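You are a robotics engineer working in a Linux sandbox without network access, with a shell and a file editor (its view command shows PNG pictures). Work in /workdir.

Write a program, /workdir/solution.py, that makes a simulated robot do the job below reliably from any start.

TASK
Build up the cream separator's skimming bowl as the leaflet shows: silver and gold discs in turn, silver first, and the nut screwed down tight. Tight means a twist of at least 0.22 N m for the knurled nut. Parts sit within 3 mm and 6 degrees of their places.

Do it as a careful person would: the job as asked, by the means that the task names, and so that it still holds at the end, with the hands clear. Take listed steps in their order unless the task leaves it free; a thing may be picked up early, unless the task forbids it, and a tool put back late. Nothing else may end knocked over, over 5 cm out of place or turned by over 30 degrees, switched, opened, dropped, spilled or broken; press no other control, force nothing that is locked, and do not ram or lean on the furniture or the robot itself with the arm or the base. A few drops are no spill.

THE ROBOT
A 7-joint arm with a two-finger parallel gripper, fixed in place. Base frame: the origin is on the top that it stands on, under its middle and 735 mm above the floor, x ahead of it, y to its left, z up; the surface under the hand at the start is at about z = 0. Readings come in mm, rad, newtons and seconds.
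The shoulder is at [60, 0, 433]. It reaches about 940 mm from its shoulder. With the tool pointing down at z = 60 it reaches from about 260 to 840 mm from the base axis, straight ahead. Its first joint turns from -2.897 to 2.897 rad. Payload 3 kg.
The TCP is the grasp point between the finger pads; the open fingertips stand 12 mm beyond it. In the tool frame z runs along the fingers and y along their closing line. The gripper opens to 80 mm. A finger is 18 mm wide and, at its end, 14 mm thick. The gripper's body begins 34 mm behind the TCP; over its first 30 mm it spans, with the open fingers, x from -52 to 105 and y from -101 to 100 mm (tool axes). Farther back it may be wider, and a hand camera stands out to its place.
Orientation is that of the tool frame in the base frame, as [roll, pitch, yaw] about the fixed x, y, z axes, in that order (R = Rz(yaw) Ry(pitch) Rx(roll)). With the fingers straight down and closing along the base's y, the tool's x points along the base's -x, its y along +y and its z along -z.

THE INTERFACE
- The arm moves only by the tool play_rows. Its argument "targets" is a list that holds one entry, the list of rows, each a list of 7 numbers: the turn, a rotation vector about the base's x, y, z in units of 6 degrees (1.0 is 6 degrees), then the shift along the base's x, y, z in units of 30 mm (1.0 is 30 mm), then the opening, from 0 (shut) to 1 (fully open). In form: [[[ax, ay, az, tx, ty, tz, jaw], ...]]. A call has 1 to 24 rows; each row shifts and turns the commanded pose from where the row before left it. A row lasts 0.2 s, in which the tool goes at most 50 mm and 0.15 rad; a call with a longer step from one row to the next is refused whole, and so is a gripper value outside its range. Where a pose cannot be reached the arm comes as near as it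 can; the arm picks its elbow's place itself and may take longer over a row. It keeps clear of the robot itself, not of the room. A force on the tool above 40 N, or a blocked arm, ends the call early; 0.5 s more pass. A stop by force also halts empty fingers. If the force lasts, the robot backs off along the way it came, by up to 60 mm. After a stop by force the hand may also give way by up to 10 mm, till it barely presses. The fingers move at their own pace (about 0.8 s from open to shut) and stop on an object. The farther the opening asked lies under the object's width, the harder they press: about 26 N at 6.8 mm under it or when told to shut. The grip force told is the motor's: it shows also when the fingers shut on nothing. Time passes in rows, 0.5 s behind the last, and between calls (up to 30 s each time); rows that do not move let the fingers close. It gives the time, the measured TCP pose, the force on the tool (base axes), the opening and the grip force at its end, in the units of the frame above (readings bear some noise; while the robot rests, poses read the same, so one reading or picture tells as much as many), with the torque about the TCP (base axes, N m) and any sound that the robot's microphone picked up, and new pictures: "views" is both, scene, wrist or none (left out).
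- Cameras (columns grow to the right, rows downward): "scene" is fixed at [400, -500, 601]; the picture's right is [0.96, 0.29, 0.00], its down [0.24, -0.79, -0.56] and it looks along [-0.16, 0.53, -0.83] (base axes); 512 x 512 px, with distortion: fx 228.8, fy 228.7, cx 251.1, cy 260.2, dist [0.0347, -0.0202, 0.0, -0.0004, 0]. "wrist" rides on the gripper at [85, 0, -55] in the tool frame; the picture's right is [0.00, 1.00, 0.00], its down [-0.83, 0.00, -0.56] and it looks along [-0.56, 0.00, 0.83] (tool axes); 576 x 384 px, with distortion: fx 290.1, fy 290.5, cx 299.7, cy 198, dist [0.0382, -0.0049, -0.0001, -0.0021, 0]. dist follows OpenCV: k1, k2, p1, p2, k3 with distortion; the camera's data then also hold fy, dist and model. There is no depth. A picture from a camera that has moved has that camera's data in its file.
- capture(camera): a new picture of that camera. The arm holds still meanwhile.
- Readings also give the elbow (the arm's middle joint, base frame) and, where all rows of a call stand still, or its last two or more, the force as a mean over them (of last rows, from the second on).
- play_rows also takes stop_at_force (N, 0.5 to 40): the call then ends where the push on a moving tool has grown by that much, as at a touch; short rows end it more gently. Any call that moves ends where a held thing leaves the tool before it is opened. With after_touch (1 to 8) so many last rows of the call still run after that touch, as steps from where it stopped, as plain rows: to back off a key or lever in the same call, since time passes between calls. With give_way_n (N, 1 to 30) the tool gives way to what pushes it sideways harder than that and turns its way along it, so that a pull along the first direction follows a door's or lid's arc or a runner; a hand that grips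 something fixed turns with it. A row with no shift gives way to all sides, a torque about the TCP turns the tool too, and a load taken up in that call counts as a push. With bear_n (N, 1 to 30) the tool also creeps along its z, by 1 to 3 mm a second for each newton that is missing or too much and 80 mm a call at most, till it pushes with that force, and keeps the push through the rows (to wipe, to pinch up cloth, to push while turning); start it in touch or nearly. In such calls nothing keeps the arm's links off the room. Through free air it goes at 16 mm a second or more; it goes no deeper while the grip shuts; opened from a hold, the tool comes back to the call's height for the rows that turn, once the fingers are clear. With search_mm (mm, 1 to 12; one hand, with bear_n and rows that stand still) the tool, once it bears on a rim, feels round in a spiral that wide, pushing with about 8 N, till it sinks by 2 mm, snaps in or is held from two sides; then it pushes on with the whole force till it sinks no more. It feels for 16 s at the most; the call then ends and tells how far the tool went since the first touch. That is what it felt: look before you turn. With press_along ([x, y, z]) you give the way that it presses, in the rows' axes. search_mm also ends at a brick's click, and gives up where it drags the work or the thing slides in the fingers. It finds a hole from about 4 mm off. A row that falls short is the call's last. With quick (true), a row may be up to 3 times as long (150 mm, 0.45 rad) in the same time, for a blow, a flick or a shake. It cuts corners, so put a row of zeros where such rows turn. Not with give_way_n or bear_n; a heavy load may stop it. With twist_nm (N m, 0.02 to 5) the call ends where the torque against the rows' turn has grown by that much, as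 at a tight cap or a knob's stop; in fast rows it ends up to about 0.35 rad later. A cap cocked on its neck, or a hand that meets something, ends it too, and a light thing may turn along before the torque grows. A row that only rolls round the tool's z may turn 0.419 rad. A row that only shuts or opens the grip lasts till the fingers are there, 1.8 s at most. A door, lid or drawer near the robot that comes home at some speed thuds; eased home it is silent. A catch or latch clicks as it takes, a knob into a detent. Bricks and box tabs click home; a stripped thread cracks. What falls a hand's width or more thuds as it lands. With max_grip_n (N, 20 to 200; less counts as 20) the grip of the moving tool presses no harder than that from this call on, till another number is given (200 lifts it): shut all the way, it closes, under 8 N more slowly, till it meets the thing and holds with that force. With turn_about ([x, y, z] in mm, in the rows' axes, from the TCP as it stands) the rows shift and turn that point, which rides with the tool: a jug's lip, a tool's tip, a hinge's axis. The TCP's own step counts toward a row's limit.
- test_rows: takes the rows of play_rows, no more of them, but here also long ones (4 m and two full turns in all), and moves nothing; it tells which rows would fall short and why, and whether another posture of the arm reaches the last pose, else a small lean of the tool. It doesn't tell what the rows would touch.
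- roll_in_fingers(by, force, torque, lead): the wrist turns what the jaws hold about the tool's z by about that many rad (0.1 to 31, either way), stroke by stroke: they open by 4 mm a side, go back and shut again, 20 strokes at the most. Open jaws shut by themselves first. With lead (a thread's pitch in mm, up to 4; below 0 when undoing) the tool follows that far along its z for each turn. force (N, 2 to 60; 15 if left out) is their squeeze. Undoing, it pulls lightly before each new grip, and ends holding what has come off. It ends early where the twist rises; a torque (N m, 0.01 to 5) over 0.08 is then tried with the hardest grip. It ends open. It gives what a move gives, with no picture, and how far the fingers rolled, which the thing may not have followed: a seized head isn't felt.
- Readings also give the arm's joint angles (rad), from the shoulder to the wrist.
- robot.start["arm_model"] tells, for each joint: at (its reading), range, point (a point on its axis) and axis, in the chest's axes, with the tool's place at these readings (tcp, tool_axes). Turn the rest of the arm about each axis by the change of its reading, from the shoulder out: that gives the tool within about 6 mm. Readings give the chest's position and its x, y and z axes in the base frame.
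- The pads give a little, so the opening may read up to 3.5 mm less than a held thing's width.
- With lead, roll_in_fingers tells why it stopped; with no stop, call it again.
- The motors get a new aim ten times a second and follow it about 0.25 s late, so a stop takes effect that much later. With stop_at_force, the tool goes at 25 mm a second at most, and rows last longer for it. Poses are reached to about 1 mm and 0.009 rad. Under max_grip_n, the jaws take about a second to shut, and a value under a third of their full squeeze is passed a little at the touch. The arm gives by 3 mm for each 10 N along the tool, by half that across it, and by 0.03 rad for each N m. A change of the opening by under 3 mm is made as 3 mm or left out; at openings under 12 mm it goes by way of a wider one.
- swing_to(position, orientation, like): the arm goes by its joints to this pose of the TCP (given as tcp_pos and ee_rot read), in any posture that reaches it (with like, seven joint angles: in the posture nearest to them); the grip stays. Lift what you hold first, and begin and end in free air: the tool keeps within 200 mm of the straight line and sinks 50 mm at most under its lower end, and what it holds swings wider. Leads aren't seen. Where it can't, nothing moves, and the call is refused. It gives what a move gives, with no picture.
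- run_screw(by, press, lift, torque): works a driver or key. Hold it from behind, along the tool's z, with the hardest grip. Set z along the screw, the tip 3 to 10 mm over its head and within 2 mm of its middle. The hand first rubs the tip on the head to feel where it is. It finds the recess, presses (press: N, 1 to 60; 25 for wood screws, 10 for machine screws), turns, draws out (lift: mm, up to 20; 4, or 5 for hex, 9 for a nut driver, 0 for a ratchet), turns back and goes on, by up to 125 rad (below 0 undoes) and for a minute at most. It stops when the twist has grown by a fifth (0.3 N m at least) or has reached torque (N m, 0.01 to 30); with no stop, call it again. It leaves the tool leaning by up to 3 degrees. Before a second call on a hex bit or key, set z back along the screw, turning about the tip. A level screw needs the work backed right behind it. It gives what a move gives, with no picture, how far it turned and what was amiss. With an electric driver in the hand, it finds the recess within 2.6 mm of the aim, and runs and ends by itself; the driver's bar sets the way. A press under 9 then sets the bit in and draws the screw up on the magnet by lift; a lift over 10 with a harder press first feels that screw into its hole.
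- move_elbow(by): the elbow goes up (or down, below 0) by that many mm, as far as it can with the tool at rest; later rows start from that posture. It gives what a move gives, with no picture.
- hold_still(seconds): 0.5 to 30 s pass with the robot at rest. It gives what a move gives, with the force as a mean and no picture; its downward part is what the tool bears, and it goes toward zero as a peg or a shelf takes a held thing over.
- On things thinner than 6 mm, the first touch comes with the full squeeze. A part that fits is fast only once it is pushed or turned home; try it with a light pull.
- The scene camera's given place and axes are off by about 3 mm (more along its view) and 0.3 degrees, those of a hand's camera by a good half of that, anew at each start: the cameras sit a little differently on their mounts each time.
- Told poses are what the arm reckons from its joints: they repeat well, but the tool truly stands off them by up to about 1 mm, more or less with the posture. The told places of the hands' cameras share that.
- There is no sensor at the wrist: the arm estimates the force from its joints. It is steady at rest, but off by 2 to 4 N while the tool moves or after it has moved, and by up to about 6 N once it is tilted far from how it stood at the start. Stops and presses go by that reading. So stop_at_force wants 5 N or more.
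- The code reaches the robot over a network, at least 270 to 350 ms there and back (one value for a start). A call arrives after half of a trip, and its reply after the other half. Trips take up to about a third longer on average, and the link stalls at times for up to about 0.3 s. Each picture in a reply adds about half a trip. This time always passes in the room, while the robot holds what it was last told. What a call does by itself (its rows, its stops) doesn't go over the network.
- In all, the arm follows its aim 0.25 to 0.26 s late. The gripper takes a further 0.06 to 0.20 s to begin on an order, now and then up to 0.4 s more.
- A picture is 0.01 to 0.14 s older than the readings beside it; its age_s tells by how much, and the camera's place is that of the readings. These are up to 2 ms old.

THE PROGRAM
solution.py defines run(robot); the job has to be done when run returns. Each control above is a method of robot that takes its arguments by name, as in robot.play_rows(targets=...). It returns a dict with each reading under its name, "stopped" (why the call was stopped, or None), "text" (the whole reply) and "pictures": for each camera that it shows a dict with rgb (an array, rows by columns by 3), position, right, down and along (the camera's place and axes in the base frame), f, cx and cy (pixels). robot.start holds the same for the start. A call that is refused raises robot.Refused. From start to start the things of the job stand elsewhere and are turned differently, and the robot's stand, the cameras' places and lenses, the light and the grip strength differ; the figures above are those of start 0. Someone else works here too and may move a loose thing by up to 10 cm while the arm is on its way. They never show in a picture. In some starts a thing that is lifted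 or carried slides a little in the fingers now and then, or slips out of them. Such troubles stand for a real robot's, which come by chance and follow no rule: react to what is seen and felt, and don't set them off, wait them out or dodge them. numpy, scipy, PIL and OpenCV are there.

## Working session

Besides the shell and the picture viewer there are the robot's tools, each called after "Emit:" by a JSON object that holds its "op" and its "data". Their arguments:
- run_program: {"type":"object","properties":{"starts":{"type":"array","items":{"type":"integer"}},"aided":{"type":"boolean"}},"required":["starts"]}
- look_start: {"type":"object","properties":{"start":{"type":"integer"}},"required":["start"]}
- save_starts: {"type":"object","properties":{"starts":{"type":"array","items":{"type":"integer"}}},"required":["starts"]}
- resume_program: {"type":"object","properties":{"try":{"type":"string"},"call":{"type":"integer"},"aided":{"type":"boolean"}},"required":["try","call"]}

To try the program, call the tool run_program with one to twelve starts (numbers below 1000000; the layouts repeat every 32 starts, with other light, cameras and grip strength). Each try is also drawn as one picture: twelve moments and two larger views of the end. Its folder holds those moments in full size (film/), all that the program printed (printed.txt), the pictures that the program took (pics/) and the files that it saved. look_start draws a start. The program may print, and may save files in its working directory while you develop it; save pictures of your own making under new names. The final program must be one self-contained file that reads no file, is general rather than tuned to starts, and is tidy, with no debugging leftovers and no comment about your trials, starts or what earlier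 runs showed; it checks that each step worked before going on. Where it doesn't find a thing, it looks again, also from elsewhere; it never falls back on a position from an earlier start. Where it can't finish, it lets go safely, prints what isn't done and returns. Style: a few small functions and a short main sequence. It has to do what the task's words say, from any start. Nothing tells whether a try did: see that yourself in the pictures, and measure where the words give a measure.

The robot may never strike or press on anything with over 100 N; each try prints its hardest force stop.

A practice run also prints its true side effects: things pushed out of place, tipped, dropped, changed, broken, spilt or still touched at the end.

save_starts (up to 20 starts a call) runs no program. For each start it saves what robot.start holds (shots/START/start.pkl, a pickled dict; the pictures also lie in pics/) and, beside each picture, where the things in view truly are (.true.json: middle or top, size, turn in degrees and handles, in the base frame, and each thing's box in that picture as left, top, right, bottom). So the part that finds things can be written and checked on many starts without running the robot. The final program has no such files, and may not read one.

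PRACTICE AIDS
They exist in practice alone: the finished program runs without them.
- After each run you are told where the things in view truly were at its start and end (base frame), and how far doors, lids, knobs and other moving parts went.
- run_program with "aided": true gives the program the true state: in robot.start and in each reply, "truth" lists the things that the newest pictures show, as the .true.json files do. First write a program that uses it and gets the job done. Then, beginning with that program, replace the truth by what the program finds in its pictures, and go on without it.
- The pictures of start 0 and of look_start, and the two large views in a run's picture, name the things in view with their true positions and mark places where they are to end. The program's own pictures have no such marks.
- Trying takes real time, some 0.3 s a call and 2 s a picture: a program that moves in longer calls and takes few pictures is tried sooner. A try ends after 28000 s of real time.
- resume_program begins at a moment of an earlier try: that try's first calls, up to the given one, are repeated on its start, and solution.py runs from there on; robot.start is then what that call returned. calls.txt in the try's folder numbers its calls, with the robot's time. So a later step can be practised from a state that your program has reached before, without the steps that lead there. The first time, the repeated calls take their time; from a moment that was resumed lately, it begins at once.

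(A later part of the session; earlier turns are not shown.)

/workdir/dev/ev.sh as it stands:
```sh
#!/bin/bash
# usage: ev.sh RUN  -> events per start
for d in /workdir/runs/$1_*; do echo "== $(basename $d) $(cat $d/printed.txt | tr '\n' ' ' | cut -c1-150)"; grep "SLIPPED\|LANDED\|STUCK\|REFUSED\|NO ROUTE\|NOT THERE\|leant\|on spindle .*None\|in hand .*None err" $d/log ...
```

```bash
cd /workdir; dev/ev.sh 026
```

```text
== 026_start0 The bowl is built up and its nut is tight. end t 681.0 
170 in hand [0.0 0.0 0.0] None err ([0.9 -0.51 0.53] 1)
== 026_start15 The bowl is built up and its nut is tight. end t 698.3 
172 STUCK gold disc at [452.3, 279.7, 53.0] F[-2.1, 0.1, 1.2] w57.4  
181 in hand [0.0 0.0 0.0] None err ([0.57 0.52 0.19] 1)
== 026_start2 The bowl is built up and its nut is tight. end t 678.5 
172 STUCK gold disc at [325.9, 434.1, 54.1] F[-0.7, -0.3, 1.4] w58.1  
179 in hand [0.0 0.0 0.0] None err ([0.41 0.0 0.15] 2)
== 026_start22 The bowl is built up and its nut is tight. end t 715.6 
171 in hand [0.0 0.0 0.0] None err ([-1.32 0.13 0.65] 0)
371 REFUSED [188.36 132.62 126.0] [0.43 0.24 0.0 2.94 0.98 0.77 -0.04] from [1.19 0.29 0.01 2.52 0.0 0.34 -0.51]
372 LANDED (((230.00 430.00 64.00) 0 (54.00 75.00)) ((230.00 430.00 49.00) 0 (38.00 59.00)) ((185.00 135.00 36.00) 0 (26.00 46.00)) ((230.00 430.00 56.00) 0 (46.00 67.00)))
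387 LANDED (((230.00 430.00 64.00) 0 (54.00 75.00)) ((230.00 430.00 49.00) 0 (38.00 59.00)) ((185.00 135.00 36.00) 0 (26.00 46.00)) ((230.00 430.00 56.00) 0 (46.00 67.00)))
387 REFUSED [188.3 132.81 126.0] [0.43 0.24 0.0 2.94 0.98 0.77 -0.04] from [0.7 0.02 0.03 2.92 0.17 0.85 0.05]
390 LANDED (((230.00 430.00 64.00) 0 (54.00 75.00)) ((230.00 430.00 49.00) 0 (38.00 59.00)) ((185.00 135.00 36.00) 0 (26.00 46.00)) ((230.00 430.00 56.00) 0 (46.00 67.00)))
522 STUCK nut at [229.0, 430.1, 142.0] F[0.8, -1.6, 0.0] w32.2  
== 026_start25 The bowl is built up and its nut is tight. end t 684.2 
170 in hand [0.0 0.0 0.0] None err ([0.05 1.45 0.76] 0)
== 026_start26 Stopped: a nut is not to be found standing upright. Not done: nut, tightening end t 745.9 
178 in hand [0.0 0.0 0.0] None err ([-0.02 1.27 0.21] 0)
257 STUCK gold disc at [536.0, 288.8, 59.2] F[-0.9, 1.2, 3.1] w57.5  
276 in hand [0.0 0.0 0.0] None err ([-1.11 4.4 -0.27] 4)
460 SLIPPED top disc at [548.0, 419.9, 165.7] F[1.2, -0.6, -1.1] w0.0 the held thing left the tool ['heard: thud']
464 LANDED (((545.00 431.00 16.00) 0 (0.00 33.00)))
557 SLIPPED nut at [495.5, 209.4, 193.6] F[-1.6, 0.6, 0.7] w0.0 the held thing left the tool ['heard: thud']
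560 LANDED (((428.00 203.00 9.00) 180 (0.00 17.00)))
564 on spindle nut None (bowl bottom (538.00 283.00 66.00) 0 (8.00 124.00))
569 on spindle nut None (bowl bottom (538.00 283.00 66.00) 0 (8.00 124.00))
575 on spindle nut None (bowl bottom (538.00 283.00 66.00) 0 (8.00 124.00))
== 026_start27 Stopped: a distributor is not to be found standing upright. Not done: distributor, silver disc, gold disc, silver disc, gold disc, silver disc, gold d
97 on spindle distributor None (milk distributor (329.00 130.00 64.00) 0 (32.00 96.00))
97 on spindle distributor None (milk distributor (329.00 130.00 64.00) 0 (32.00 96.00))
97 on spindle distributor None (milk distributor (329.00 130.00 64.00) 0 (32.00 96.00))
== 026_start3 The bowl is built up and its nut is tight. end t 687.8 
175 in hand [0.0 0.0 0.0] None err ([0.63 -1.15 0.38] 0)
== 026_start31 The bowl is built up and its nut is tight. end t 697.9 
== 026_start4 The bowl is built up and its nut is tight. end t 707.7 
177 in hand [0.0 0.0 0.0] None err ([-0.63 -0.19 0.54] 1)
253 STUCK gold disc at [282.2, 334.1, 60.1] F[1.7, 0.6, 4.0] w57.5  
== 026_start5 Stopped: the hood could not be brought to its seat. Not done: hood, nut, tightening end t 657.2 
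461 SLIPPED hood at [622.4, -19.1, 131.8] F[-1.3, -1.1, 0.3] w0.0 stopped in row 5: the held thing left the tool 
465 LANDED (((628.00 -30.00 38.00) 0 (0.00 76.00)))
479 SLIPPED hood at [628.2, -30.7, 145.4] F[-0.1, 0.9, 0.1] w13.2 stopped in row 6: the held thing left the tool 
483 LANDED (((710.00 -54.00 34.00) 113 (-24.00 91.00)))
487 on spindle hood None (top disc (466.00 0.00 82.00) 0 (66.00 99.00))
497 on spindle hood None (top disc (466.00 0.00 82.00) 0 (66.00 99.00))
502 LANDED (((710.00 -54.00 34.00) 113 (-24.00 91.00)))
505 on spindle hood None (top disc (466.00 0.00 82.00) 0 (66.00 99.00))
516 on spindle hood None (top disc (466.00 0.00 82.00) 0 (66.00 99.00))
522 LANDED (((710.00 -54.00 34.00) 113 (-24.00 91.00)))
525 on spindle hood None (top disc (466.00 0.00 82.00) 0 (66.00 99.00))
536 on spindle hood None (top disc (466.00 0.00 82.00) 0 (66.00 99.00))
541 LANDED (((710.00 -54.00 34.00) 113 (-24.00 91.00)))
544 on spindle hood None (top disc (466.00 0.00 82.00) 0 (66.00 99.00))
556 on spindle hood None (top disc (466.00 0.00 82.00) 0 (66.00 99.00))
561 LANDED (((710.00 -54.00 34.00) 113 (-24.00 91.00)))
564 on spindle hood None (top disc (466.00 0.00 82.00) 0 (66.00 99.00))
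576 on spindle hood None (top disc (466.00 0.00 82.00) 0 (66.00 99.00))
581 LANDED (((710.00 -54.00 34.00) 113 (-24.00 91.00)))
584 on spindle hood None (top disc (466.00 0.00 82.00) 0 (66.00 99.00))
596 on spindle hood None (top disc (466.00 0.00 82.00) 0 (66.00 99.00))
601 LANDED (((710.00 -54.00 34.00) 113 (-24.00 91.00)))
604 on spindle hood None (top disc (466.00 0.00 82.00) 0 (66.00 99.00))
615 on spindle hood None (top disc (466.00 0.00 82.00) 0 (66.00 99.00))
621 LANDED (((710.00 -54.00 34.00) 113 (-24.00 91.00)))
624 on spindle hood None (top disc (466.00 0.00 82.00) 0 (66.00 99.00))
635 on spindle hood None (top disc (466.00 0.00 82.00) 0 (66.00 99.00))
640 LANDED (((710.00 -54.00 34.00) 113 (-24.00 91.00)))
643 on spindle hood None (top disc (466.00 0.00 82.00) 0 (66.00 99.00))
655 on spindle hood None (top disc (466.00 0.00 82.00) 0 (66.00 99.00))
== 026_start9 The bowl is built up and its nut is tight. end t 687.1 
```

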